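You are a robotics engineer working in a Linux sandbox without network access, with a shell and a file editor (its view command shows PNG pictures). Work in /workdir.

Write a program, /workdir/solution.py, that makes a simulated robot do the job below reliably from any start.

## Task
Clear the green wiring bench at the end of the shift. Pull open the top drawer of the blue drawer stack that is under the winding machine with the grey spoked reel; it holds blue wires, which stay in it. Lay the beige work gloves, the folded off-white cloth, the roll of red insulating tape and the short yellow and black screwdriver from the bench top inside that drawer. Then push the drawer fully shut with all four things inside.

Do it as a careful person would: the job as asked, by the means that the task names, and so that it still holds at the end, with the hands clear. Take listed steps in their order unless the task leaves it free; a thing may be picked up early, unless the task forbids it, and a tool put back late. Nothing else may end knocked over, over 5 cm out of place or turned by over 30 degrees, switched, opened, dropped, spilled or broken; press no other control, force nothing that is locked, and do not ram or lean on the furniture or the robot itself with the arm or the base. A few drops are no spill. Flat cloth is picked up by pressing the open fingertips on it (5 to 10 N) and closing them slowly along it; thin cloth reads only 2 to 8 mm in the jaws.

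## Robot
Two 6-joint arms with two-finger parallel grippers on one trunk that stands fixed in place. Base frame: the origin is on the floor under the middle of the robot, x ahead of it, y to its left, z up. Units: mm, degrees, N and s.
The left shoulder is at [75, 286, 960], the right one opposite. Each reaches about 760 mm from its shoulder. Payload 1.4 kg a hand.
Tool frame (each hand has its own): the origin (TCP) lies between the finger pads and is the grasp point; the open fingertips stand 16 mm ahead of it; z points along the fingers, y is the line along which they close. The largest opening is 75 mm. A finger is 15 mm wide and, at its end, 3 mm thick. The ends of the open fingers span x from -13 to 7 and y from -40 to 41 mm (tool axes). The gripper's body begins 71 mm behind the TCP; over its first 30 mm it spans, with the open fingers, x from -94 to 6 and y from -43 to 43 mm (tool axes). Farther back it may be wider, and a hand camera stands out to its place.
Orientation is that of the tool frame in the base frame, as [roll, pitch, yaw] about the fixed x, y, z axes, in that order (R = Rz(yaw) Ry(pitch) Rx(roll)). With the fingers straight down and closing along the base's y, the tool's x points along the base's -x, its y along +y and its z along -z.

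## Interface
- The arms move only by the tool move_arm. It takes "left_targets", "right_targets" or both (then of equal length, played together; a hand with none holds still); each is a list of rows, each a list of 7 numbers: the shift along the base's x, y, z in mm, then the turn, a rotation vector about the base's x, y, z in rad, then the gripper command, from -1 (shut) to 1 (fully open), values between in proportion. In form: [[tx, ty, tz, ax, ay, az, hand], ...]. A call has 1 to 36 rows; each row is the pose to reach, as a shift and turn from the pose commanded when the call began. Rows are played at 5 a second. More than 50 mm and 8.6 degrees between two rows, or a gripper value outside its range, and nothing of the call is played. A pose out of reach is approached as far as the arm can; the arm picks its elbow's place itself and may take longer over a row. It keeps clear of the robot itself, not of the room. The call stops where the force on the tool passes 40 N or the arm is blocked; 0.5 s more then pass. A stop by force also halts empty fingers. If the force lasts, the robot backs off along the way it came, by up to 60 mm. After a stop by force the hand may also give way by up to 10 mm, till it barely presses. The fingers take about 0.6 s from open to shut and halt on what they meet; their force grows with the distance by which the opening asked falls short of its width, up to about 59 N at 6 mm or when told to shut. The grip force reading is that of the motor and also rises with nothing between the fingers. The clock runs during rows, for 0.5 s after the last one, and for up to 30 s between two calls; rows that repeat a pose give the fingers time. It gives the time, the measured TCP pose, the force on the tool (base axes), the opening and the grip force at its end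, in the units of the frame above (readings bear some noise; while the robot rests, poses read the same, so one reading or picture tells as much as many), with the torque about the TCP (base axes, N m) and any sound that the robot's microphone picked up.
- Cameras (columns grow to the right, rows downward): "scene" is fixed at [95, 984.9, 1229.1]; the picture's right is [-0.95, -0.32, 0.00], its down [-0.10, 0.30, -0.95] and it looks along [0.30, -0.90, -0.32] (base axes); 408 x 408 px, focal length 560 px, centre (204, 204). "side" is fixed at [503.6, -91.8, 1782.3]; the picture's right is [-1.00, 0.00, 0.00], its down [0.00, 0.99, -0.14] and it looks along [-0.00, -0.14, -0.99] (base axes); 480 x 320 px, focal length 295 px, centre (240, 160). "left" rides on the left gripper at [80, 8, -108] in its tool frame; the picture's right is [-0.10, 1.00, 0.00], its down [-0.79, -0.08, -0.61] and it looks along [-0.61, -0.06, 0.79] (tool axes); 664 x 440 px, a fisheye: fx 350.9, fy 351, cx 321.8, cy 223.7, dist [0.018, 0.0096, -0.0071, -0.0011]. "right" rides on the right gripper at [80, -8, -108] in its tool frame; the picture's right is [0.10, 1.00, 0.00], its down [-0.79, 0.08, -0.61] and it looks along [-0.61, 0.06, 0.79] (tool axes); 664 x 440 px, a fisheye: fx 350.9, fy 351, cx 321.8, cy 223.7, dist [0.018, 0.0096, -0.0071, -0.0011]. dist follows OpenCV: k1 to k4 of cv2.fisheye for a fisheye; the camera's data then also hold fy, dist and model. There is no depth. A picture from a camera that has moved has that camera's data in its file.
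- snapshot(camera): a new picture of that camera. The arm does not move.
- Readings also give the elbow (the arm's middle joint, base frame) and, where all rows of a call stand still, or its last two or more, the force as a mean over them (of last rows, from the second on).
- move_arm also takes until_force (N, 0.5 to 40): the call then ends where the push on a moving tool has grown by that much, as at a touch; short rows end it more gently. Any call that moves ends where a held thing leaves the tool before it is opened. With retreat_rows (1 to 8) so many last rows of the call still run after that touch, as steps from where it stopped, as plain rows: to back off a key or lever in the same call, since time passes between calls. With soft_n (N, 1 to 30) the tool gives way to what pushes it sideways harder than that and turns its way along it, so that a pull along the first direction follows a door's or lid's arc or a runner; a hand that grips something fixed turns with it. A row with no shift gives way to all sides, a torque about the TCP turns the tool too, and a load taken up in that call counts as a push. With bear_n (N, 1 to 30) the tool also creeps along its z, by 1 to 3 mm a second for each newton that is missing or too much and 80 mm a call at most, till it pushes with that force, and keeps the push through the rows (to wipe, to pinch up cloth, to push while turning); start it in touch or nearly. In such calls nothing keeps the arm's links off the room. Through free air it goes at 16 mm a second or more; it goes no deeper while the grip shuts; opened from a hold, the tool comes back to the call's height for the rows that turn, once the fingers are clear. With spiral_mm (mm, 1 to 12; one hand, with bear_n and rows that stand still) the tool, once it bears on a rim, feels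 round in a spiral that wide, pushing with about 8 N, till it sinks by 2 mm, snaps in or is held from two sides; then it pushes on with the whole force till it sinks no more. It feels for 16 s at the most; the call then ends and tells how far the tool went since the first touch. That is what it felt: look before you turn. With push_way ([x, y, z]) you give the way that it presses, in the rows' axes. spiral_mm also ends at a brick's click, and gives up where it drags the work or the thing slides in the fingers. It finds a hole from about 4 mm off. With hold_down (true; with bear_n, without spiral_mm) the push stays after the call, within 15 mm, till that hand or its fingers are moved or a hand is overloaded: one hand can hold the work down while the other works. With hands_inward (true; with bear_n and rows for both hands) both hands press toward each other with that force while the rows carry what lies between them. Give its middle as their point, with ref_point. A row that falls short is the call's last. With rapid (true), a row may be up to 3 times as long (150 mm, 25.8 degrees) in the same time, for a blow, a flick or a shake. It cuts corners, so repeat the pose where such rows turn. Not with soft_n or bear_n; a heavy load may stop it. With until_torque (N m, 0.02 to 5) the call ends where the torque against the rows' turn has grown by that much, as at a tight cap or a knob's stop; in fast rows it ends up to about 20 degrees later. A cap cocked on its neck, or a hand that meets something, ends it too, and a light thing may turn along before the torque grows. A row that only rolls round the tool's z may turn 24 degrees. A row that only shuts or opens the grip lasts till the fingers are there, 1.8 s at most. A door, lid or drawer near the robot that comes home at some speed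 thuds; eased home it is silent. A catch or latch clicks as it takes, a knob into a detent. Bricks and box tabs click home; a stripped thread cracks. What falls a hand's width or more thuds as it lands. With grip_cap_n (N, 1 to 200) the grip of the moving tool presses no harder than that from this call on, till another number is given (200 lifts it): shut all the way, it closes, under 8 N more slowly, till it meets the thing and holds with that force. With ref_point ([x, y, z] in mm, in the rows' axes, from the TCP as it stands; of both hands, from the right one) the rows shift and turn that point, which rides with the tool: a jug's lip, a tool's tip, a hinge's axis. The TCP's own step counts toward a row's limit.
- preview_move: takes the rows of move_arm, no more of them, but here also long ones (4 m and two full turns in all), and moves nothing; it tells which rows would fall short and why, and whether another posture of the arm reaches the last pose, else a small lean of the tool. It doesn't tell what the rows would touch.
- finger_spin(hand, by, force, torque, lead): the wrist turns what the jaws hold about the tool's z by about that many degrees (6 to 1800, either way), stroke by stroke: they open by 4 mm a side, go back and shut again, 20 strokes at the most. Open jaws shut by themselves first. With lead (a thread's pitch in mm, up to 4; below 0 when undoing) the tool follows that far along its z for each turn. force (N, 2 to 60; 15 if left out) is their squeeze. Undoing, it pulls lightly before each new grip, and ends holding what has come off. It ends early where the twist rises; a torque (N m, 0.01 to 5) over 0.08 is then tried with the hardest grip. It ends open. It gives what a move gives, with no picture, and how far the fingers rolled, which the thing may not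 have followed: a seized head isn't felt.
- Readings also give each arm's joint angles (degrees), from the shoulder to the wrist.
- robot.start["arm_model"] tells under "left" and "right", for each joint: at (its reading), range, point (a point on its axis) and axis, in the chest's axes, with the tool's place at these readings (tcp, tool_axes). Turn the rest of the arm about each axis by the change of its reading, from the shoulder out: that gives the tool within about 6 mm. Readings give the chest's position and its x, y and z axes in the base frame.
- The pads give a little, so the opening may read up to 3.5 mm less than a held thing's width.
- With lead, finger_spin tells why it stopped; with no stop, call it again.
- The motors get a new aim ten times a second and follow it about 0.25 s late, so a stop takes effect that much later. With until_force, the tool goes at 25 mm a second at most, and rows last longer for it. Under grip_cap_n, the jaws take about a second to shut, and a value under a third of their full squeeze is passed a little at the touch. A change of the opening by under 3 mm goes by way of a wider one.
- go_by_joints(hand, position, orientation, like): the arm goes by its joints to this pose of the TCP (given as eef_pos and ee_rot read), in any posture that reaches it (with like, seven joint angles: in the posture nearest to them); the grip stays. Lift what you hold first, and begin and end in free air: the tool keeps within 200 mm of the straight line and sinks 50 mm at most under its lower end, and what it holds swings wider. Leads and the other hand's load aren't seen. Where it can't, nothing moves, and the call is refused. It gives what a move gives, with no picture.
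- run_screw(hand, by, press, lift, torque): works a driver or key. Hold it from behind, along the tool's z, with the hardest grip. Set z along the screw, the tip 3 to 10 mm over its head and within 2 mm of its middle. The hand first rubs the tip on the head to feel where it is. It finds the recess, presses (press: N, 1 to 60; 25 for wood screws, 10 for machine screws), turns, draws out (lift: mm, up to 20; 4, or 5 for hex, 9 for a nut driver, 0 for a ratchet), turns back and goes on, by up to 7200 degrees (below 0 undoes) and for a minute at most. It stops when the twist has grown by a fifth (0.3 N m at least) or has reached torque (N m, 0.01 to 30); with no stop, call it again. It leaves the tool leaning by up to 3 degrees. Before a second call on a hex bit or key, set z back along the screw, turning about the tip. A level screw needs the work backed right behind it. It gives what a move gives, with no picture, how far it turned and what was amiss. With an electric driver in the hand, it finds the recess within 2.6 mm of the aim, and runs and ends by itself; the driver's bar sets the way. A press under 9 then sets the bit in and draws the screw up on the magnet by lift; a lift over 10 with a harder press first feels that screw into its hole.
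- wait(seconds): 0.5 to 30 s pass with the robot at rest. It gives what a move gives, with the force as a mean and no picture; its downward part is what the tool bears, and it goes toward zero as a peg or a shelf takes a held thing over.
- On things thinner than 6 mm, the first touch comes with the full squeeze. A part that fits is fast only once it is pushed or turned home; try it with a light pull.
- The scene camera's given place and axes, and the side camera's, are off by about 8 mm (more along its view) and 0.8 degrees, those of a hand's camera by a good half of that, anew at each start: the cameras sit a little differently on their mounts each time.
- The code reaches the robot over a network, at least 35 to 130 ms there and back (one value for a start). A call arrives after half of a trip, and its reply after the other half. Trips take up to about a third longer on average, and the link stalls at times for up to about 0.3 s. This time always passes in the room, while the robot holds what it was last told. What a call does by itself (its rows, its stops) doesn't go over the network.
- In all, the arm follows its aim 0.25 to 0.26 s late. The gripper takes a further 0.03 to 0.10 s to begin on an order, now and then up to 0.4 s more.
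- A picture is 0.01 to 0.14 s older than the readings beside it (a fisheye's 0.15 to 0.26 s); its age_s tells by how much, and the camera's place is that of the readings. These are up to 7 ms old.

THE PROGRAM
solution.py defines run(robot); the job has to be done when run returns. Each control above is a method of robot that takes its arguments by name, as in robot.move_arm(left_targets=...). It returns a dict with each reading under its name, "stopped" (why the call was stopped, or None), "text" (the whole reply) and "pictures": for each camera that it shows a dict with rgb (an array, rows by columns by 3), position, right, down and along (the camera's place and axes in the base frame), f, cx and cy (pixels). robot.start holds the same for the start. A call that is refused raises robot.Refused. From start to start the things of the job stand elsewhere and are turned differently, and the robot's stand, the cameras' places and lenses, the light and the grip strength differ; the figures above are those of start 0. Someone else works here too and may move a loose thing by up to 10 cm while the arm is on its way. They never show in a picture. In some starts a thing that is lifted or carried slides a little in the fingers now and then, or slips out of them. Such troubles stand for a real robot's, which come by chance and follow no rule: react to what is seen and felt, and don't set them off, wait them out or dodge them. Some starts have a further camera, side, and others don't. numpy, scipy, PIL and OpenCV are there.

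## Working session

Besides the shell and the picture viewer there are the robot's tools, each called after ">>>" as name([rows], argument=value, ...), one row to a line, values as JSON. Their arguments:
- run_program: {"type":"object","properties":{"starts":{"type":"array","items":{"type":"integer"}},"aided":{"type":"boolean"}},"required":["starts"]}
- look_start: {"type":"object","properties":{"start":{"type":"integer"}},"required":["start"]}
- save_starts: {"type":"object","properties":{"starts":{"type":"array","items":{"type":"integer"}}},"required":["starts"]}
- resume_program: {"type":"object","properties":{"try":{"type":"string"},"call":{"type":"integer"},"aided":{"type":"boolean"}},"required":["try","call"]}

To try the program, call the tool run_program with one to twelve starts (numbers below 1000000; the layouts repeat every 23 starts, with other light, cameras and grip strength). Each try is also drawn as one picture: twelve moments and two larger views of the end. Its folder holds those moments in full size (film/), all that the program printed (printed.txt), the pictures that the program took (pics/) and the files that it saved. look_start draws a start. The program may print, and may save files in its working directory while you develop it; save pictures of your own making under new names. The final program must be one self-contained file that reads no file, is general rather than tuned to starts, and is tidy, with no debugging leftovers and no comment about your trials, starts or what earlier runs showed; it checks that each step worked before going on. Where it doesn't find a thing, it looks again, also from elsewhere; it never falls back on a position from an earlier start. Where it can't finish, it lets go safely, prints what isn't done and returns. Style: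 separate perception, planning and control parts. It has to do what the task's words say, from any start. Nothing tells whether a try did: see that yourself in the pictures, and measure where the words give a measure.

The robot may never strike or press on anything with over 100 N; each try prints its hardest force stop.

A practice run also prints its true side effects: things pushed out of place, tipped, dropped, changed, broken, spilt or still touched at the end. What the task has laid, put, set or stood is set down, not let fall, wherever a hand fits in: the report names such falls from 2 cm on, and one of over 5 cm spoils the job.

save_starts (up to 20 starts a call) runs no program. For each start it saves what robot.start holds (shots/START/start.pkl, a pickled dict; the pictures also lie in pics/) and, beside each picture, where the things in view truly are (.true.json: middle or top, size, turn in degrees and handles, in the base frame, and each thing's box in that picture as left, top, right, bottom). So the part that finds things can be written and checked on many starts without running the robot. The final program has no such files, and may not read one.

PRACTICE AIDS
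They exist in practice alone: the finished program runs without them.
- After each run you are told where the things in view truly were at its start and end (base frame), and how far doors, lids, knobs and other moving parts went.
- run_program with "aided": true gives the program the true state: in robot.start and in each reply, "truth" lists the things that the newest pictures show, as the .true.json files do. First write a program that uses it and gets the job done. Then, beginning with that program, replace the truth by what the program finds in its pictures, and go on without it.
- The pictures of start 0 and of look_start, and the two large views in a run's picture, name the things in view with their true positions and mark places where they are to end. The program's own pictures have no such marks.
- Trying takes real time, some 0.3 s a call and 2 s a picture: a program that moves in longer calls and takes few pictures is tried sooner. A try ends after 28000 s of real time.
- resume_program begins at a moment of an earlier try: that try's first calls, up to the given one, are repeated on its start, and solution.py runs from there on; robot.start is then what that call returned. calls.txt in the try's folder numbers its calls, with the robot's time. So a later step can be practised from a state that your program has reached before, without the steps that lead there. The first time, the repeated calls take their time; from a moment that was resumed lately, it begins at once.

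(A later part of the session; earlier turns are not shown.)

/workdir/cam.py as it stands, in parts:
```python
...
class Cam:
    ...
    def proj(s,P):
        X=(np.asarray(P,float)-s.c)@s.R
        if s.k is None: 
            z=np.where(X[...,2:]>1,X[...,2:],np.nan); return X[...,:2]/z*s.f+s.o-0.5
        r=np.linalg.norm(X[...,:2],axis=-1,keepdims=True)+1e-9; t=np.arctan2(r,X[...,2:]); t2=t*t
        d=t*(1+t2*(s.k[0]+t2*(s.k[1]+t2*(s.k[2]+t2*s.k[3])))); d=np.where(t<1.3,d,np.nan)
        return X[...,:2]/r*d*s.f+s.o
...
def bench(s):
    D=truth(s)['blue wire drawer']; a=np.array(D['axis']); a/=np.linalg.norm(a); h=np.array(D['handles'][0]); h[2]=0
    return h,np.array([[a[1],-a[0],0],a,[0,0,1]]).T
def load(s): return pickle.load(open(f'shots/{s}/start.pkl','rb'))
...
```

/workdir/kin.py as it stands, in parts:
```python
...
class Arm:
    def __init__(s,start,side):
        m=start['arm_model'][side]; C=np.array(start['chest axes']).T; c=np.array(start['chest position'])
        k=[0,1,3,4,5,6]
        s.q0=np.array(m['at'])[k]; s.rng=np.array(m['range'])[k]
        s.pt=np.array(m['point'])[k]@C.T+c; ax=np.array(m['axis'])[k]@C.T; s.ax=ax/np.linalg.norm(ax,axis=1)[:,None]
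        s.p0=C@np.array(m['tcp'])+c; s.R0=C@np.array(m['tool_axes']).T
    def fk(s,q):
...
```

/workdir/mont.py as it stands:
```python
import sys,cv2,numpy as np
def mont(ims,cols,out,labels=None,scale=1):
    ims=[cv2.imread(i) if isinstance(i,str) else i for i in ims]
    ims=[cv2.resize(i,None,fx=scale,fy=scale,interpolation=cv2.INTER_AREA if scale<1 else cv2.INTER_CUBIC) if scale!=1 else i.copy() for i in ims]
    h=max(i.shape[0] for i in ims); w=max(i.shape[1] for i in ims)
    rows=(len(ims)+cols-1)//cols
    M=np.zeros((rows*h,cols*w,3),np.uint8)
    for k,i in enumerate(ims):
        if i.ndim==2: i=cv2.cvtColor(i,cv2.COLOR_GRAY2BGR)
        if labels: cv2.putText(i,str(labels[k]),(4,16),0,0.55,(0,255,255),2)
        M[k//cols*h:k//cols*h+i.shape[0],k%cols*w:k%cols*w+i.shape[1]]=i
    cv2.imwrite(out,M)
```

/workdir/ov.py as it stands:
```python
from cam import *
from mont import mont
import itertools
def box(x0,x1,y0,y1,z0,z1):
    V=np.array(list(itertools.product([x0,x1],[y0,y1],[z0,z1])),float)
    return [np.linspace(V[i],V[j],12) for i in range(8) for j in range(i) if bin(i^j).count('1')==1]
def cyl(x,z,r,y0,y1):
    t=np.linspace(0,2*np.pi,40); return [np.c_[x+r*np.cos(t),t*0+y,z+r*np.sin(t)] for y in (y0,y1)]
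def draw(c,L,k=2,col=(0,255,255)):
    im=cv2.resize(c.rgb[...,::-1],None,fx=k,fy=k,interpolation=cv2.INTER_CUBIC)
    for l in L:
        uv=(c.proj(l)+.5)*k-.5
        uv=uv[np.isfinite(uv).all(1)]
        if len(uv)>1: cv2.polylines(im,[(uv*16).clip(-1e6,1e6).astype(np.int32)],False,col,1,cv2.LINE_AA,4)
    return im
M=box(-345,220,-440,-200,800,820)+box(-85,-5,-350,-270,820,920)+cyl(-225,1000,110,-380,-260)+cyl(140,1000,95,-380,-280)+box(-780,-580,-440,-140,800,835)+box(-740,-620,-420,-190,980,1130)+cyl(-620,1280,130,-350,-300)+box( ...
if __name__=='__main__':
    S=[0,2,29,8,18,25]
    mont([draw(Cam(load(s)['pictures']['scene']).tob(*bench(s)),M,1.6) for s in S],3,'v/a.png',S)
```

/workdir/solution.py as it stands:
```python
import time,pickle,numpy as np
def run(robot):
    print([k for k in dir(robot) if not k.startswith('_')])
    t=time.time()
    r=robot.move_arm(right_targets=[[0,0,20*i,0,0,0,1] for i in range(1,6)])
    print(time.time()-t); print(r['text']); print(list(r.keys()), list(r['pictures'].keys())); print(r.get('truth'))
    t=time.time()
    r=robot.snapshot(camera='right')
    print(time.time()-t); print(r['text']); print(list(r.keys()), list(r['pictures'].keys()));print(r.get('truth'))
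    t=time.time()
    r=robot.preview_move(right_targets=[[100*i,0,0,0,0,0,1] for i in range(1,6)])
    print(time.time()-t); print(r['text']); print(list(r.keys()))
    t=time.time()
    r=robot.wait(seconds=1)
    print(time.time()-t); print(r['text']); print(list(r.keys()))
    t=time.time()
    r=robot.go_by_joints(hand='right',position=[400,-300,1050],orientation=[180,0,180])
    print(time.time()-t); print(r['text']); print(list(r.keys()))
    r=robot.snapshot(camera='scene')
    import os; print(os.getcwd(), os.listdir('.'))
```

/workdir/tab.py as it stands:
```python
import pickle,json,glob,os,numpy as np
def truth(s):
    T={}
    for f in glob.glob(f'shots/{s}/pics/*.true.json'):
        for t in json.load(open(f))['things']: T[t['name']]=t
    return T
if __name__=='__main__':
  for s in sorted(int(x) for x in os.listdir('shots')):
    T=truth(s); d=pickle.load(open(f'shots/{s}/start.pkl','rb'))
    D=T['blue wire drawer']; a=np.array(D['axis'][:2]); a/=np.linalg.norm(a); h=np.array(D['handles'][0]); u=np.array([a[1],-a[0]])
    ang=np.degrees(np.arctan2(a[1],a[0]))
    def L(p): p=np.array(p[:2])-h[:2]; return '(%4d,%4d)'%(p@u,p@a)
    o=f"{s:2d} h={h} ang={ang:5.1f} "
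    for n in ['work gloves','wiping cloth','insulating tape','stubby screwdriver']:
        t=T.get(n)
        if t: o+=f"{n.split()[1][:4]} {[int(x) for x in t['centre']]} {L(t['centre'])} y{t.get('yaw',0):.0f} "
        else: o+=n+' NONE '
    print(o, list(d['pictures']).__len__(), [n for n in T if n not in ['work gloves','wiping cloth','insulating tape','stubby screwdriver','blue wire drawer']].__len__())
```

View /workdir/v/a.png

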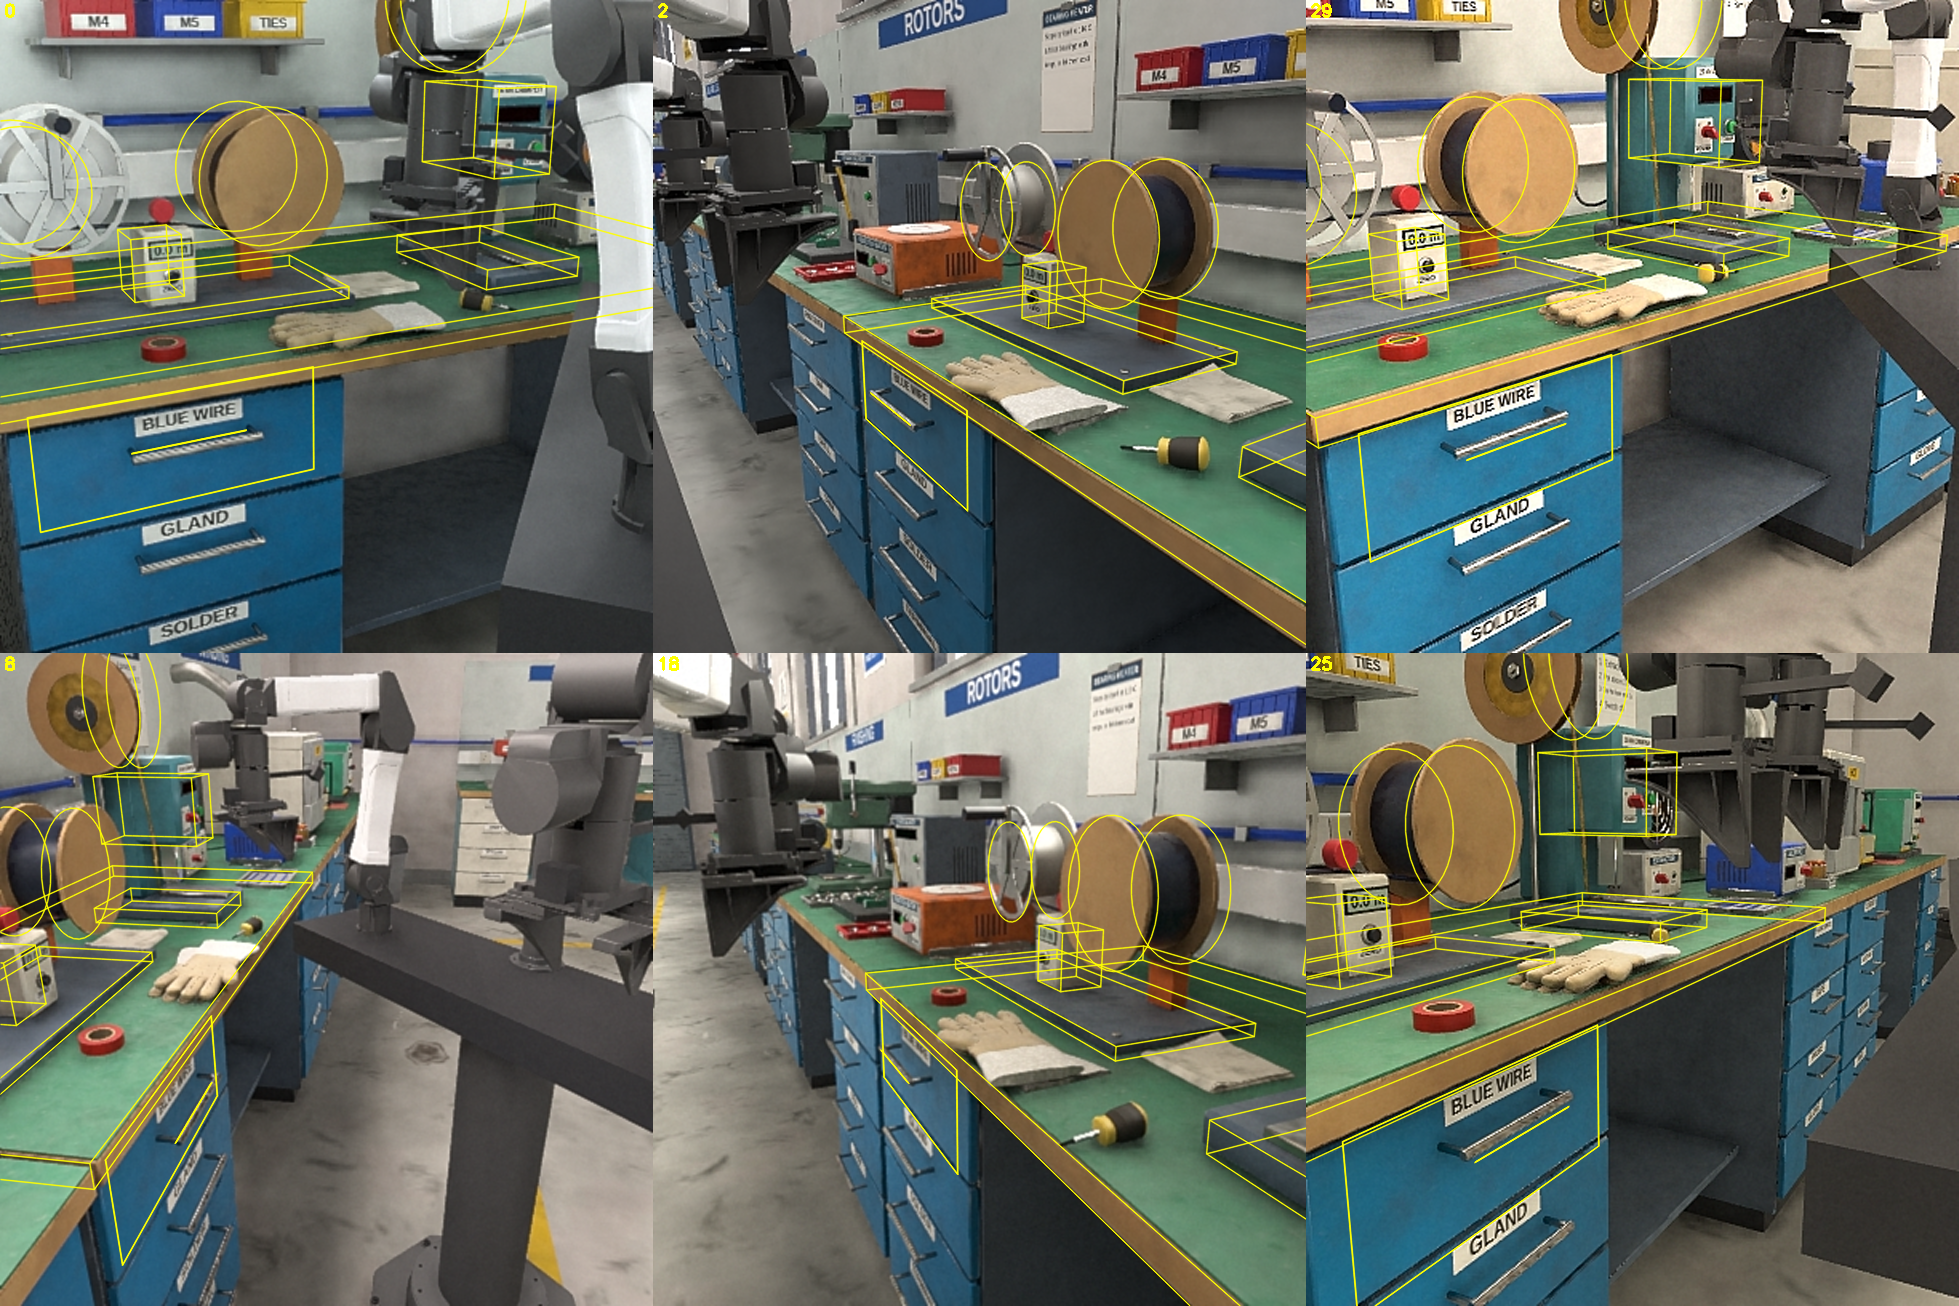

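```bash
mkdir -p /workdir/src; cd /workdir; cat > src/a_head.py <<'E'
"""Clear the wiring bench: open the drawer, lay four things in it, push it shut.

Parts: geometry helpers, perception, planning, control, and the job itself.
Units are mm, degrees in the constants and radians inside.

The bench frame has its origin on the floor under the middle of the shut
drawer's handle, x along the bench (to the left for one who faces it), y out of
the bench along the drawer's runners and z up.
"""
import itertools
from dataclasses import dataclass

import cv2
import numpy as np
from scipy import ndimage, optimize
from scipy.spatial.transform import Rotation

# =============================================================================
# Geometry helpers
# =============================================================================

UP = np.array([0.0, 0.0, 1.0])


class Failure(Exception):
    """A step of the job cannot be done."""


def unit(v):
    v = np.asarray(v, float)
    return v / np.maximum(np.linalg.norm(v, axis=-1, keepdims=True), 1e-12)


def turn(vector):
    """Rotation matrix of a rotation vector."""
    return Rotation.from_rotvec(vector).as_matrix()


def turn_vector(matrix):
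    return Rotation.from_matrix(matrix).as_rotvec()


def heading(angle):
    """Level unit vector(s) at an angle from the x axis."""
    angle = np.asarray(angle, float)
    return np.stack([np.cos(angle), np.sin(angle), np.zeros_like(angle)], -1)


def bearing(vector):
    return np.arctan2(vector[..., 1], vector[..., 0])


def wrap(angle):
    return (angle + np.pi) % (2 * np.pi) - np.pi


@dataclass
class Pose:
    """A frame: its origin p and its axes, the columns of R."""
    p: np.ndarray
    R: np.ndarray

    def out(self, points):
        return np.asarray(points, float) @ self.R.T + self.p

    def into(self, points):
        return (np.asarray(points, float) - self.p) @ self.R

    def __matmul__(self, other):
        return Pose(self.out(other.p), self.R @ other.R)

    def inverse(self):
        return Pose(-self.p @ self.R, self.R.T)

    def shifted(self, shift):
        return Pose(self.p + shift, self.R)

    def toward(self, other, part):
        swing = turn_vector(other.R @ self.R.T)
        return Pose(self.p + part * (other.p - self.p), turn(part * swing) @ self.R)

    def gap(self, other):
        """Distance and angle to another pose."""
        return np.linalg.norm(other.p - self.p), np.linalg.norm(turn_vector(other.R @ self.R.T))


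def level_pose(point, angle):
    return Pose(np.asarray(point, float), turn(angle * UP))


E
cat > src/c_plan.py <<'E'
# =============================================================================
# Planning
# =============================================================================

class Arm:
    """Closed-form kinematics of one arm, for many postures at once.

    A posture holds: the heading of the arm's plane, the slope of the upper arm,
    the bends of elbow and wrist, the wrist's swing out of the plane, the roll.
    """

    def __init__(self, start, side):
        model = start["arm_model"][side]
        chest = Pose(np.array(start["chest position"]), np.array(start["chest axes"]).T)
        moving = [i for i, axis in enumerate(model["axis"]) if np.any(axis)]
        points = chest.out(np.array(model["point"])[moving])
        axes = unit(np.array(model["axis"])[moving] @ chest.R.T)
        tool = Pose(chest.out(model["tcp"]), chest.R @ np.array(model["tool_axes"]).T)
        centre = points[5] + axes[5] * ((points[4] - points[5]) @ axes[5])
        self.base = np.array([*points[0][:2], points[1][2]])
        self.offset = np.linalg.norm(points[1] - self.base)
        self.links = np.linalg.norm(np.diff([*points[1:4], centre], axis=0), axis=1)
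        self.centre = tool.into(centre)
        now = self.postures(tool.p, tool.R)[0]
        frames = self.frames(now)
        own_axes = [UP, -frames["across"], frames["across"], frames["across"],
                    frames["swing"], tool.R[:, 2]]
        signs = np.sign(np.sum(axes * own_axes, axis=1))
        travel = np.array(model["range"])[moving] - np.array(model["at"])[moving, None]
        self.limits = np.sort(now[:, None] + np.radians(travel) * signs[:, None], axis=1)
        self.limits[2, 0] = 0.0

    def frames(self, q):
        """Joint points and tool pose of postures q."""
        q = np.asarray(q, float)
        out = heading(q[..., 0])
        across = np.cross(UP, out)
        slopes = q[..., 1:2] - np.cumsum(np.concatenate([0 * q[..., :1], q[..., 2:4]], -1), -1)
        ways = np.cos(slopes)[..., None] * out[..., None, :] + np.sin(slopes)[..., None] * UP
        shoulder = self.base + self.offset * out
        chain = shoulder[..., None, :] + np.cumsum(ways * self.links[:, None], -2)
        swing = np.cross(ways[..., 2, :], across)
        z = np.cos(q[..., 4:5]) * ways[..., 2, :] + np.sin(q[..., 4:5]) * across
        x = -np.cos(q[..., 5:]) * swing - np.sin(q[..., 5:]) * np.cross(z, swing)
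        R = np.stack([x, np.cross(z, x), z], -1)
        return dict(shoulder=shoulder, elbow=chain[..., 0, :], wrist=chain[..., 1, :],
                    centre=chain[..., 2, :], across=across, swing=swing,
                    p=chain[..., 2, :] - R @ self.centre, R=R)

    def pose(self, q):
        frames = self.frames(q)
        return Pose(frames["p"], frames["R"])

    def postures(self, p, R):
        """Postures for tool poses, and the spare reach (below 0: too far)."""
        centre = p + R @ self.centre - self.base
        yaw = bearing(centre)
        out = heading(yaw)
        across = np.cross(UP, out)
        x, z = np.broadcast_to(R[..., 0], centre.shape), np.broadcast_to(R[..., 2], centre.shape)
        sideways = np.clip(np.sum(z * across, -1), -1, 1)
        way = unit(z - sideways[..., None] * across)
        wrist = centre - self.links[2] * way - self.offset * out
        r, h = np.sum(wrist * out, -1), wrist[..., 2]
        upper, fore = self.links[:2]
        bend = np.arccos(np.clip((r * r + h * h - upper ** 2 - fore ** 2) / (2 * upper * fore), -1, 1))
        slope = np.arctan2(h, r) + np.arctan2(fore * np.sin(bend), upper + fore * np.cos(bend))
        pitch = wrap(slope - bend - np.arctan2(way[..., 2], np.sum(way * out, -1)))
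        swing = np.cross(way, across)
        roll = np.arctan2(-np.sum(x * np.cross(z, swing), -1), -np.sum(x * swing, -1))
        q = np.stack([yaw, slope, bend, pitch, np.arcsin(sideways), roll], -1)
        return q, upper + fore - np.hypot(r, h)

    def posture(self, pose):
        return self.postures(pose.p, pose.R)[0]

    def joint_room(self, q):
        """The least angle to a joint's end; the straight elbow does not count as one."""
        room = np.minimum(q - self.limits[:, 0], self.limits[:, 1] - q)
        room[..., 2] = self.limits[2, 1] - q[..., 2]
        return room.min(-1)

    def balls(self, q, opening=75.0, load=None):
        """Balls (x, y, z, radius) that cover the arm, the hand and what it holds."""
        f = self.frames(q)
        parts = [(f["shoulder"] + k * (f["elbow"] - f["shoulder"]), 48) for k in (0.5, 0.75, 1)]
        rise = np.cross(unit(f["wrist"] - f["elbow"]), f["across"])
        parts += [(f["elbow"] + k * (f["wrist"] - f["elbow"]) + 45 * (1 - k) ** 0.5 * rise, 42)
                  for k in (0.15, 0.4, 0.6, 0.8, 1)]
        parts += [(f["centre"], 42), (f["centre"] + 40 * f["swing"], 38)]
        arm = np.stack([np.concatenate([c, np.full_like(c[..., :1], r)], -1) for c, r in parts], -2)
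        hand = hand_balls(opening) if load is None else np.vstack([hand_balls(opening), load])
        centres = f["p"][..., None, :] + hand[:, :3] @ np.swapaxes(f["R"], -1, -2)
        radii = np.broadcast_to(hand[:, 3:], centres[..., :1].shape)
        return np.concatenate([arm, np.concatenate([centres, radii], -1)], -2)


def hand_balls(opening):
    """Balls in the tool frame that cover gripper and camera; the fingertips come last."""
    body = [(x, y, -84, 14) for x in (-82, -44, -6) for y in (-31, 0, 31)]
    body += [(-44, 0, -120, 38), (80, 0, -108, 20), (45, 0, -112, 12), (15, 0, -115, 12)]
    finger = [(-30, -55, 12), (-5, -55, 11), (-14, -30, 12), (-4, -10, 8), (-2, 12, 4)]
    return np.array(body + [(x, side * (opening / 2 + 2), z, r) for x, z, r in finger for side in (-1, 1)], float)


def box_distance(points, box):
    low, high = np.array(box[0::2], float), np.array(box[1::2], float)
    beyond = np.maximum(low - points, points - high)
    return np.linalg.norm(np.maximum(beyond, 0), axis=-1) + np.minimum(beyond.max(-1), 0)


def reel_distance(points, reel):
    x, z, radius, back, front = reel
    beyond = np.stack([np.hypot(points[..., 0] - x, points[..., 2] - z) - radius,
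                       np.maximum(back - points[..., 1], points[..., 1] - front)], -1)
    return np.linalg.norm(np.maximum(beyond, 0), axis=-1) + np.minimum(beyond.max(-1), 0)


E
cat > t1.py <<'E'
exec(open('src/a_head.py').read()+open('src/c_plan.py').read())
from cam import *
from ov import *
np.set_printoptions(precision=2,suppress=True)
ims=[]
for s,cn in [(25,'scene'),(7,'scene'),(8,'scene'),(20,'scene'),(3,'side'),(2,'side')]:
    d=load(s); c=Cam(d['pictures'][cn]); 
    im=draw(c,box(-130,110,-390,390,850,895)+box(-60,60,-60,60,0,850)+box(-85,-45,-20,20,895,1700),1.6 if cn=='scene' else 1.36); k=1.6 if cn=='scene' else 1.36
    for side in ['left','right']:
        a=Arm(d,side); P=Pose(np.array(d[side+'_eef_pos']),Rotation.from_euler('xyz',d[side+'_ee_rot'],degrees=True).as_matrix())
        q=a.posture(P)
        if s==25: print(np.degrees(q),d[side+'_joint angles'],a.pose(q).gap(P),a.frames(q)['elbow'],d[side+'_elbow'],np.degrees(a.limits).T,a.links,a.centre,a.base,a.offset)
        for b in a.balls(q):
            uv=c.proj(b[:3]); r=b[3]*c.f[0]/((b[:3]-c.c)@c.R[:,2])
            if np.isfinite(uv).all(): cv2.circle(im,tuple((uv*k).astype(int)),int(r*k),(0,255,0),1)
    ims.append(im)
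mont(ims,3,'v/a.png')
E
python3 t1.py
```

```text
[-25.58  83.71  82.02  91.43  -0.54 -25.58] [25.6, 6.3, 0.0, 95.8, 77.7, 89.5, 25.6] (np.float64(1.632702903446565e-13), np.float64(5.31161182522779e-16)) [ 104.01  278.99 1222.4 ] [104.1, 278.9, 1222.0] [[-173.    -28.01    0.    -74.23  -88.   -118.  ]
 [ 148.    177.99  161.22  101.77   88.    118.  ]] [263.99 252.24  73.95] [ -44.04   -0.05 -166.4 ] [ 59.9 300.1 960. ] 19.992248497855364
[31.99 72.46 68.59 94.61  0.34 31.79] [32.0, 17.5, 0.0, 82.4, 80.9, 89.7, 31.8] (np.float64(1.6077746776921858e-13), np.float64(3.4900016422631734e-16)) [ 144.29 -247.18 1211.75] [143.9, -247.0, 1212.1] [[-148.    -28.      0.    -74.23  -88.   -118.  ]
 [ 173.    178.    161.23  101.77   88.    118.  ]] [264.02 252.29  74.08] [ -44.05    0.03 -166.27] [  59.9 -299.9  960. ] 19.949185447030185
```

View /workdir/v/a.png

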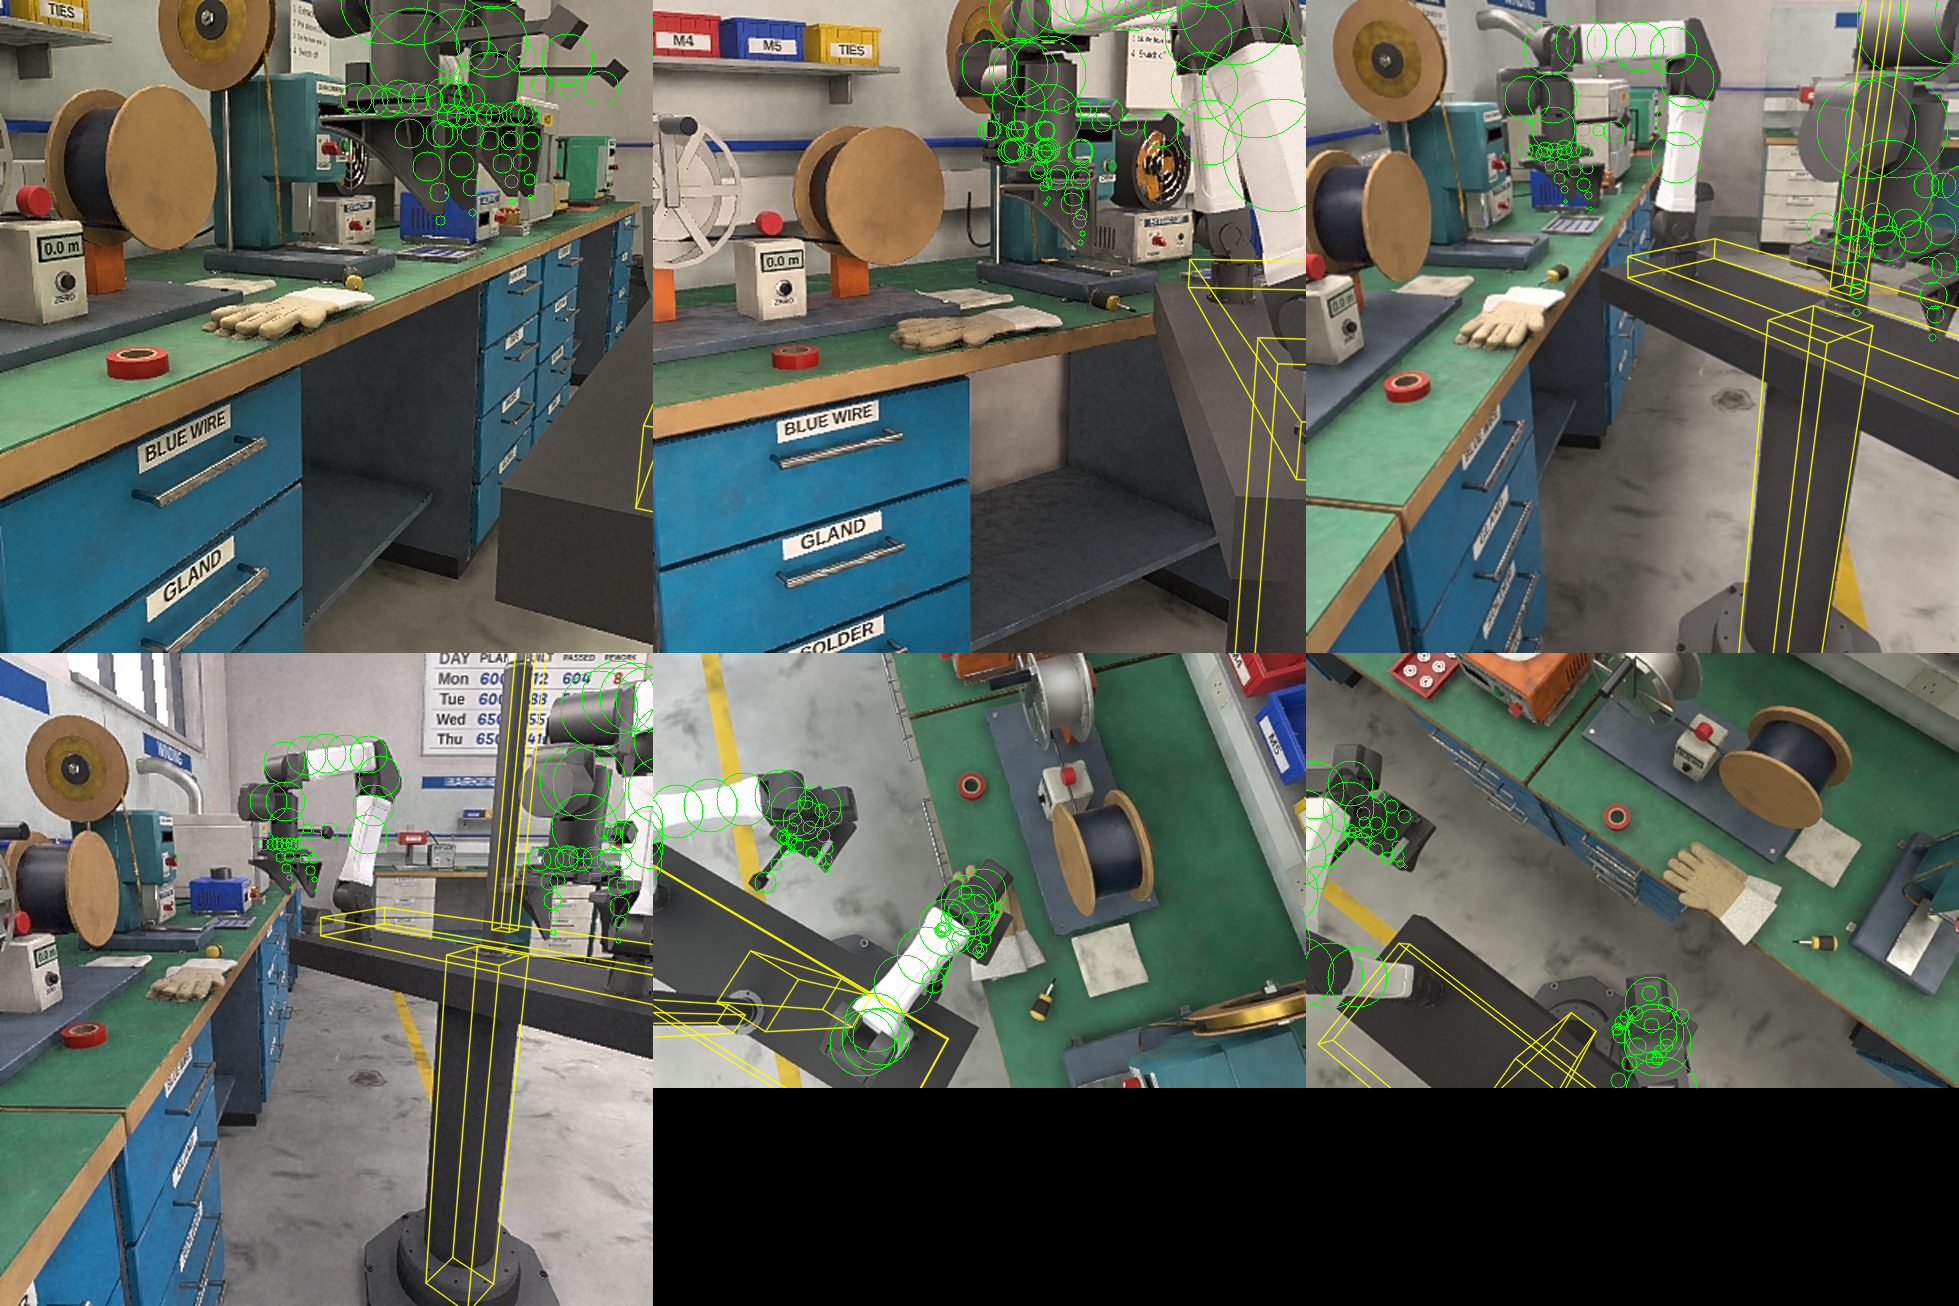

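```bash
cd /workdir; python3 - <<'E'
s=open('src/c_plan.py').read()
s=s.replace('''    body += [(-44, 0, -120, 38), (80, 0, -108, 20), (45, 0, -112, 12), (15, 0, -115, 12)]
    finger = [(-30, -55, 12), (-5, -55, 11), (-14, -30, 12), (-4, -10, 8), (-2, 12, 4)]
    return np.array(body + [(x, side * (opening / 2 + 2), z, r) for x, z, r in finger for side in (-1, 1)], float)
''','''    body += [(-44, 0, -120, 38), (88, 0, -116, 22), (50, 0, -118, 12), (15, 0, -120, 12)]
    finger = [(-70, 12, -68, 11), (-40, 14, -60, 14), (-8, 14, -60, 14), (-22, 9, -38, 12),
              (-4, 9, -32, 10), (-4, 5, -10, 8), (-2, 2, 12, 4)]
    return np.array(body + [(x, side * (opening / 2 + y), z, r)
                            for x, y, z, r in finger for side in (-1, 1)], float)
''')
s+='''class Room:
    """What the arms have to keep clear of. Boxes are x, x, y, y, z, z."""
    TRUNK = [(-130, 130, -440, 440, 815, 880), (-70, 70, -70, 70, 0, 815), (-95, -35, -30, 30, 880, 2000)]
    FURNITURE = [(-1600, 1200, -750, -20, 765, 800),     # bench top
                 (-235, 800, -700, -35, 0, 765),         # drawer stacks
                 (-95, 95, -35, 8, 0, 545)]              # handles of the lower drawers
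    MACHINES = [(-345, 222, -440, -200, 800, 820),       # winder: plate
                (-90, 0, -355, -262, 820, 965),          # winder: counter
                (95, 165, -280, -185, 1040, 1110),       # winder: crank
                (-785, -575, -440, -140, 800, 840),      # crimper: plate
                (-745, -615, -440, -320, 840, 1140),     # crimper: column
                (-745, -615, -440, -165, 940, 1140),     # crimper: head
                (-665, -595, -540, -270, 1120, 1400),    # crimper: reel
                (310, 620, -480, -130, 800, 930)]        # heater on the next bench
    REELS = [(-228, 1000, 112, -385, -258), (125, 1000, 108, -385, -270)]

    def __init__(self, bench):
        self.bench = bench
        self.drawn = 0.0            # how far the drawer is out
        self.things = {}            # loose things on the bench, as boxes
        self.other_arm = np.zeros((0, 4))

    def drawer_boxes(self):
        front = self.drawn - 35
        return [(-230, 230, front - 20, front, 595, 762), (-92, 92, front, front + 42, 690, 708),
                (-225, -205, -60, front, 595, 740), (205, 225, -60, front, 595, 740),
                (-225, 225, -60, front, 595, 612)]

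    def distances(self, balls, drawer=True):
        """For each ball, the gap to the nearest obstacle."""
        points = balls[..., :3]
        local = self.bench.into(points)
        boxes = self.FURNITURE + self.MACHINES + list(self.things.values())
        boxes += self.drawer_boxes() if drawer else []
        gaps = [box_distance(local, box) for box in boxes]
        gaps += [reel_distance(local, reel) for reel in self.REELS]
        gaps += [box_distance(points, box) for box in self.TRUNK]
        gaps += [np.linalg.norm(points - ball[:3], axis=-1) - ball[3] for ball in self.other_arm]
        return np.min(gaps, 0) - balls[..., 3]

    def clearance(self, arm, q, opening=75.0, load=None):
        """For each posture, the least gap to the room and from the hand to its own upper arm."""
        balls = arm.balls(q, opening, load)
        upper, hand = balls[..., :3, None, :], balls[..., None, 10:, :]
        own = np.linalg.norm(upper[..., :3] - hand[..., :3], axis=-1) - upper[..., 3] - hand[..., 3]
        return np.minimum(self.distances(balls).min(-1), own.min((-1, -2)) + 15)


JOINT_WEIGHTS = np.array([500.0, 450.0, 400.0, 260.0, 200.0, 140.0])    # mm of travel for a radian


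def travel(a, b):
    return np.linalg.norm((b - a) * JOINT_WEIGHTS, axis=-1)


def between(a, b, step=15.0):
    return np.linspace(a, b, int(travel(a, b) / step) + 2)


def find_route(room, arm, start, goal, opening=75.0, load=None, margin=35.0):
    """Postures that lead from start to goal through free air, or None."""
    ends = np.array([start, goal])
    end_gaps = room.clearance(arm, ends, opening, load)

    def free(q):
        near_ends = end_gaps - 3 + 0.15 * travel(q[:, None], ends)
        return room.clearance(arm, q, opening, load) >= np.minimum(margin, near_ends.min(1))

    def linked(a, b):
        return free(between(a, b)).all()

    if linked(start, goal):
        return [start, goal]
    rng = np.random.default_rng(0)
    for spread in (100, 200, 320):
        nodes = start + rng.random((240, 1)) * (goal - start)
        nodes = nodes + rng.normal(size=nodes.shape) * spread / JOINT_WEIGHTS * [1, 1, 1, 0.6, 0.25, 0.3]
        nodes = nodes[(arm.joint_room(nodes) > 0.06) & (nodes[:, 2] > 0.25)]
        nodes = nodes[free(nodes)]
        nodes = nodes[np.argsort(travel(start, nodes) + travel(nodes, goal))][:60]
        firsts, lasts = [], []
        for node in nodes:
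            from_start, to_goal = linked(start, node), linked(node, goal)
            if from_start and to_goal:
                return [start, node, goal]
            firsts += [node] * int(from_start)
            lasts += [node] * int(to_goal)
        pairs = sorted(itertools.product(firsts, lasts),
                       key=lambda n: travel(start, n[0]) + travel(*n) + travel(n[1], goal))
        for first, last in pairs[:60]:
            if linked(first, last):
                return [start, first, last, goal]
    return None


def tool_axes(way, closing):
    """Orientation with the fingers along one direction, closing as near as can be along another."""
    z = unit(way)
    y = unit(closing - z * np.sum(closing * z, -1, keepdims=True))
    return np.stack([np.cross(y, z), y, np.broadcast_to(z, y.shape)], -1)


'''
open('src/c_plan.py','w').write(s)
E
cat > src/d_control.py <<'E'
# =============================================================================
# Control
# =============================================================================

class Hand:
    """One arm with its gripper and camera."""
    MAX_ROWS = 36

    def __init__(self, robot, side):
        self.robot, self.side = robot, side
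        self.arm = Arm(robot.start, side)
        self.grip = 1.0
        self.load = None
        self.note(robot.start)
        self.aim = self.pose

    def note(self, reply):
        self.reply = reply
        rotation = Rotation.from_euler("xyz", reply[f"{self.side}_ee_rot"], degrees=True)
        self.pose = Pose(np.array(reply[f"{self.side}_eef_pos"]), rotation.as_matrix())
        self.opening = reply[f"{self.side}_opening"]
        self.force = np.array(reply.get(f"{self.side}_mean force", reply[f"{self.side}_ft_force"]))

    @property
    def posture(self):
        return self.arm.posture(self.pose)

    def play(self, poses, grips=None, **options):
        """Run through poses, a row each. Returns why it stopped early, or None."""
        grips = [self.grip] * len(poses) if grips is None else grips
        for first in range(0, len(poses), self.MAX_ROWS):
            part = slice(first, first + self.MAX_ROWS)
            rows = [[*(pose.p - self.aim.p), *turn_vector(pose.R @ self.aim.R.T), grip]
                    for pose, grip in zip(poses[part], grips[part])]
            reply = self.robot.move_arm(**{f"{self.side}_targets": np.round(rows, 5).tolist()}, **options)
            self.note(reply)
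            self.aim, self.grip = poses[part][-1], grips[part][-1]
            log(self, options)
            short = any("out of reach" in key for key in reply)
            if reply["stopped"] or short:
                self.aim = self.pose
                return reply["stopped"] or "out of reach"
        return None

    def line(self, goal, step=20.0, **options):
        distance, angle = self.aim.gap(goal)
        count = int(max(distance / step, angle / 0.09)) + 1
        return self.play([self.aim.toward(goal, (i + 1) / count) for i in range(count)], **options)

    def shift(self, shift, step=20.0, **options):
        return self.line(self.aim.shifted(shift), step, **options)

    def follow(self, route, step=35.0):
        """Go along a route of postures, easing in and out."""
        q = np.vstack([between(a, b, 3.0) for a, b in zip(route, route[1:])])
        f = self.arm.frames(q)
        turns = np.linalg.norm(turn_vector(f["R"][1:] @ np.swapaxes(f["R"][:-1], 1, 2)), axis=1)
        cost = np.r_[0, np.cumsum(np.maximum(np.linalg.norm(np.diff(f["p"], axis=0), axis=1) / step, turns / 0.11))]
        speeds = np.ones(int(cost[-1]) + 2)
        speeds[[0, -1]] = 0.5
        marks = np.searchsorted(cost, np.cumsum(speeds) / speeds.sum() * cost[-1]).clip(0, len(q) - 1)
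        self.aim = self.arm.pose(route[0])
        return self.play([Pose(f["p"][i], f["R"][i]) for i in marks])

    def settle(self, goal, tolerance=1.5, tries=2):
        """Take up what the soft joints leave between the aim and the reading."""
        for _ in range(tries):
            distance, angle = self.pose.gap(goal)
            if distance < tolerance and angle < 0.02:
                break
            self.aim = self.pose
            self.line(goal)
        self.aim = goal

    def open_to(self, width, rows=3, **options):
        return self.play([self.aim] * rows, [float(np.clip(width / 37.5 - 1, -1, 1))] * rows, **options)


E
cat > src/x_dev.py <<'E'
import pickle
np.set_printoptions(precision=1, suppress=True, linewidth=200)
REC=[]
def log(h, options):
    r=h.reply
    ex={k:v for k,v in r.items() if not k.startswith(('left_','right_','chest')) and k not in ('text','truth','pictures','clock','stopped') and 'allow' not in k}
    print(f"  [{r['clock']:.1f}] {h.side[0]} p={h.pose.p} err={h.pose.p-h.aim.p} rot={np.degrees(turn_vector(h.pose.R@h.aim.R.T))} F={h.force} o={h.opening} g={r[h.side+'_grasp_force']}",options or '',r['stopped'] or '',ex or '')
def T(r,name):
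    for t in r['truth']:
        if name in t['name']: return t
def true_bench(r):
    D=T(r,'drawer'); a=unit(D['axis']); h=np.array(D['handles'][0])-a*D['now']; h[2]=0
    return Pose(h,np.array([[a[1],-a[0],0],a,UP]).T)
def snap(robot,h,tag='',cam=None):
    r=robot.snapshot(camera=cam or h.side)
    REC.append(dict(tag=tag,cam=cam or h.side,pic=r['pictures'][cam or h.side],truth=r.get('truth'),read={k:v for k,v in h.reply.items() if k not in('pictures','truth','text')}))
    return r
def save():
    pickle.dump(REC,open('rec.pkl','wb'))
def goto(room,h,other,pose,margin=35):
    room.other_arm=other.arm.balls(other.posture)
    q,sp=h.arm.postures(pose.p,pose.R)
    assert sp>0 and h.arm.joint_room(q)>0,(sp,np.degrees(q))
    route=find_route(room,h.arm,h.posture,q,h.opening,h.load,margin)
    assert route is not None
    s=h.follow(route); h.settle(pose,3,1); return s
def park(h):
    s=1 if h.side=='left' else -1
    return h.arm.pose(np.radians([70 if s>0 else -10,105,100,85,0,0]))
E
cat > e1.py <<'E'
def run(robot):
    L,R=Hand(robot,'left'),Hand(robot,'right')
    B=true_bench(robot.start); room=Room(B)
    u,a=B.R[:,0],B.R[:,1]
    try:
        for t,back in [(35,160),(35,70),(35,35)]:
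            way=-a*np.cos(np.radians(t))-UP*np.sin(np.radians(t))
            G=Pose(B.out([0,0,699]),tool_axes(way,UP))
            goto(room,L,R,G.shifted(-way*back)); snap(robot,L,'handle%d'%back)
        L.line(G,8); L.settle(G); snap(robot,L,'at'); snap(robot,L,'at','scene')
        L.open_to(0,4,grip_cap_n=30); snap(robot,L,'shut')
        for i in range(6):
            L.shift(a*55,12); print(T(L.reply,'drawer')['now'])
        snap(robot,L,'open')
        L.open_to(75); L.shift(-way*60); print(T(L.reply,'drawer')['now'])
        room.drawn=330
        snap(robot,L,'open','side');snap(robot,L,'open','scene')
        goto(room,L,R,Pose(B.out([0,230,860]),tool_axes(-UP,u*1.0))); snap(robot,L,'in')
        goto(room,L,R,park(L))
        goto(room,R,L,Pose(B.out([-150,130,880]),tool_axes(-UP,a*1.0))); snap(robot,R,'in')
        snap(robot,L,'open','side')
    finally: save()
E
cat > mk.sh <<'E'
cat src/a_head.py src/c_plan.py src/d_control.py src/x_dev.py $1 > solution.py
E
sh mk.sh e1.py
python3 - <<'E'
exec(open('/workdir/solution.py').read())
import pickle
d=pickle.load(open('/workdir/shots/0/start.pkl','rb'))
A=Arm(d,'left'); AR=Arm(d,'right'); B=level_pose([616,6,0],np.radians(45)); room=Room(B)
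u,a=B.R[:,0],B.R[:,1]
for t in (20,35,50):
  for sg in (1,-1):
    way=-a*np.cos(np.radians(t))-UP*np.sin(np.radians(t))
    for dr,back in [(0,160),(0,0),(330,0),(330,60)]:
        room.drawn=dr
        q,sp=A.postures(B.out([0,dr,699])-way*back,tool_axes(way,sg*UP)); print(t,sg,dr,back,np.degrees(q),'%.0f %.0f %.0f'%(sp,np.degrees(A.joint_room(q)),room.clearance(A,q)))
print(np.degrees(A.posture(Pose(B.out([0,230,860]),tool_axes(-UP,u*1.0)))),np.degrees(AR.posture(Pose(B.out([-150,130,880]),tool_axes(-UP,a*1.0)))))
E
```

```text
20 1 0 160 [-19.4  29.6 117.7 -66.2 -24.   99.3] 249 8 108
20 1 0 0 [-27.4   9.9  72.2 -41.4 -16.5  96.2] 99 22 6
20 1 330 0 [   5.9    5.1  136.  -101.   -46.8  112.8] 323 -27 6
20 1 330 60 [ 22.5   9.3 145.3 -92.5 -60.2 129.5] 362 -18 -20
20 -1 0 160 [ -7.1  29.  106.4 -52.7 -35.2 -75.1] 207 22 110
20 -1 0 0 [-17.8   6.   59.7 -31.5 -25.5 -80. ] 69 34 6
20 -1 330 0 [ 18.4  18.7 125.1 -67.4 -57.1 -55.7] 278 7 6
20 -1 330 60 [ 30.7  27.7 131.3 -47.7 -65.6 -36.7] 303 22 47
35 1 0 160 [-22.1  48.7 113.1 -27.1 -18.6 103.6] 231 14 116
35 1 0 0 [-28.1  17.2  69.6 -16.2 -13.8  99.9] 92 18 -1
35 1 330 0 [  1.3  24.8 142.3 -72.1 -36.3 121. ] 349 -3 -1
35 1 330 60 [ 13.7  35.5 152.4 -63.5 -44.4 133.4] 392 -15 6
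35 -1 0 160 [-10.5  44.3 100.8 -16.1 -27.6 -68.5] 187 49 116
35 -1 0 0 [-18.8  12.   56.   -6.  -21.2 -74.2] 60 40 -1
35 -1 330 0 [ 14.5  33.6 127.6 -40.  -44.9 -45.8] 288 34 -1
35 -1 330 60 [ 24.5  45.2 134.  -25.4 -50.1 -33.1] 314 27 48
50 1 0 160 [-25.2  53.1  93.7  11.1 -12.6 105.4] 163 13 89
50 1 0 0 [-29.1  18.1  57.   12.3 -10.2 102.3] 62 16 -7
50 1 330 0 [ -4.3  42.4 141.2 -41.2 -24.8 123.4] 344 -5 -7
50 1 330 60 [  3.3  60.3 149.9 -28.8 -28.7 130.7] 382 -13 32
50 -1 0 160 [-14.7  46.5  80.9  19.7 -18.9 -65.9] 123 52 89
50 -1 0 0 [-20.1  10.6  39.8  23.5 -15.7 -70.5] 31 39 -7
50 -1 330 0 [  9.4  43.7 125.  -17.4 -31.5 -43.1] 277 36 -7
50 -1 330 60 [ 16.3  57.6 131.   -5.4 -34.3 -35.6] 302 30 32
[-21.   45.1  55.7  79.4   0.   24. ] [ 39.7  26.   15.8 100.2   0.   -5.3]
```

```bash
cd /workdir; sed -i 's/\[(35,160),(35,70),(35,35)\]/[(25,160),(25,70),(25,35)]/; s/tool_axes(way,UP)/tool_axes(way,-UP)/; s/        L.line(G,8); L.settle/        L.open_to(55); L.line(G,8); L.settle/; s/\[-150,130,880\]/[-190,110,880]/' e1.py; sh mk.sh e1.py
```

```text
(no output)
```

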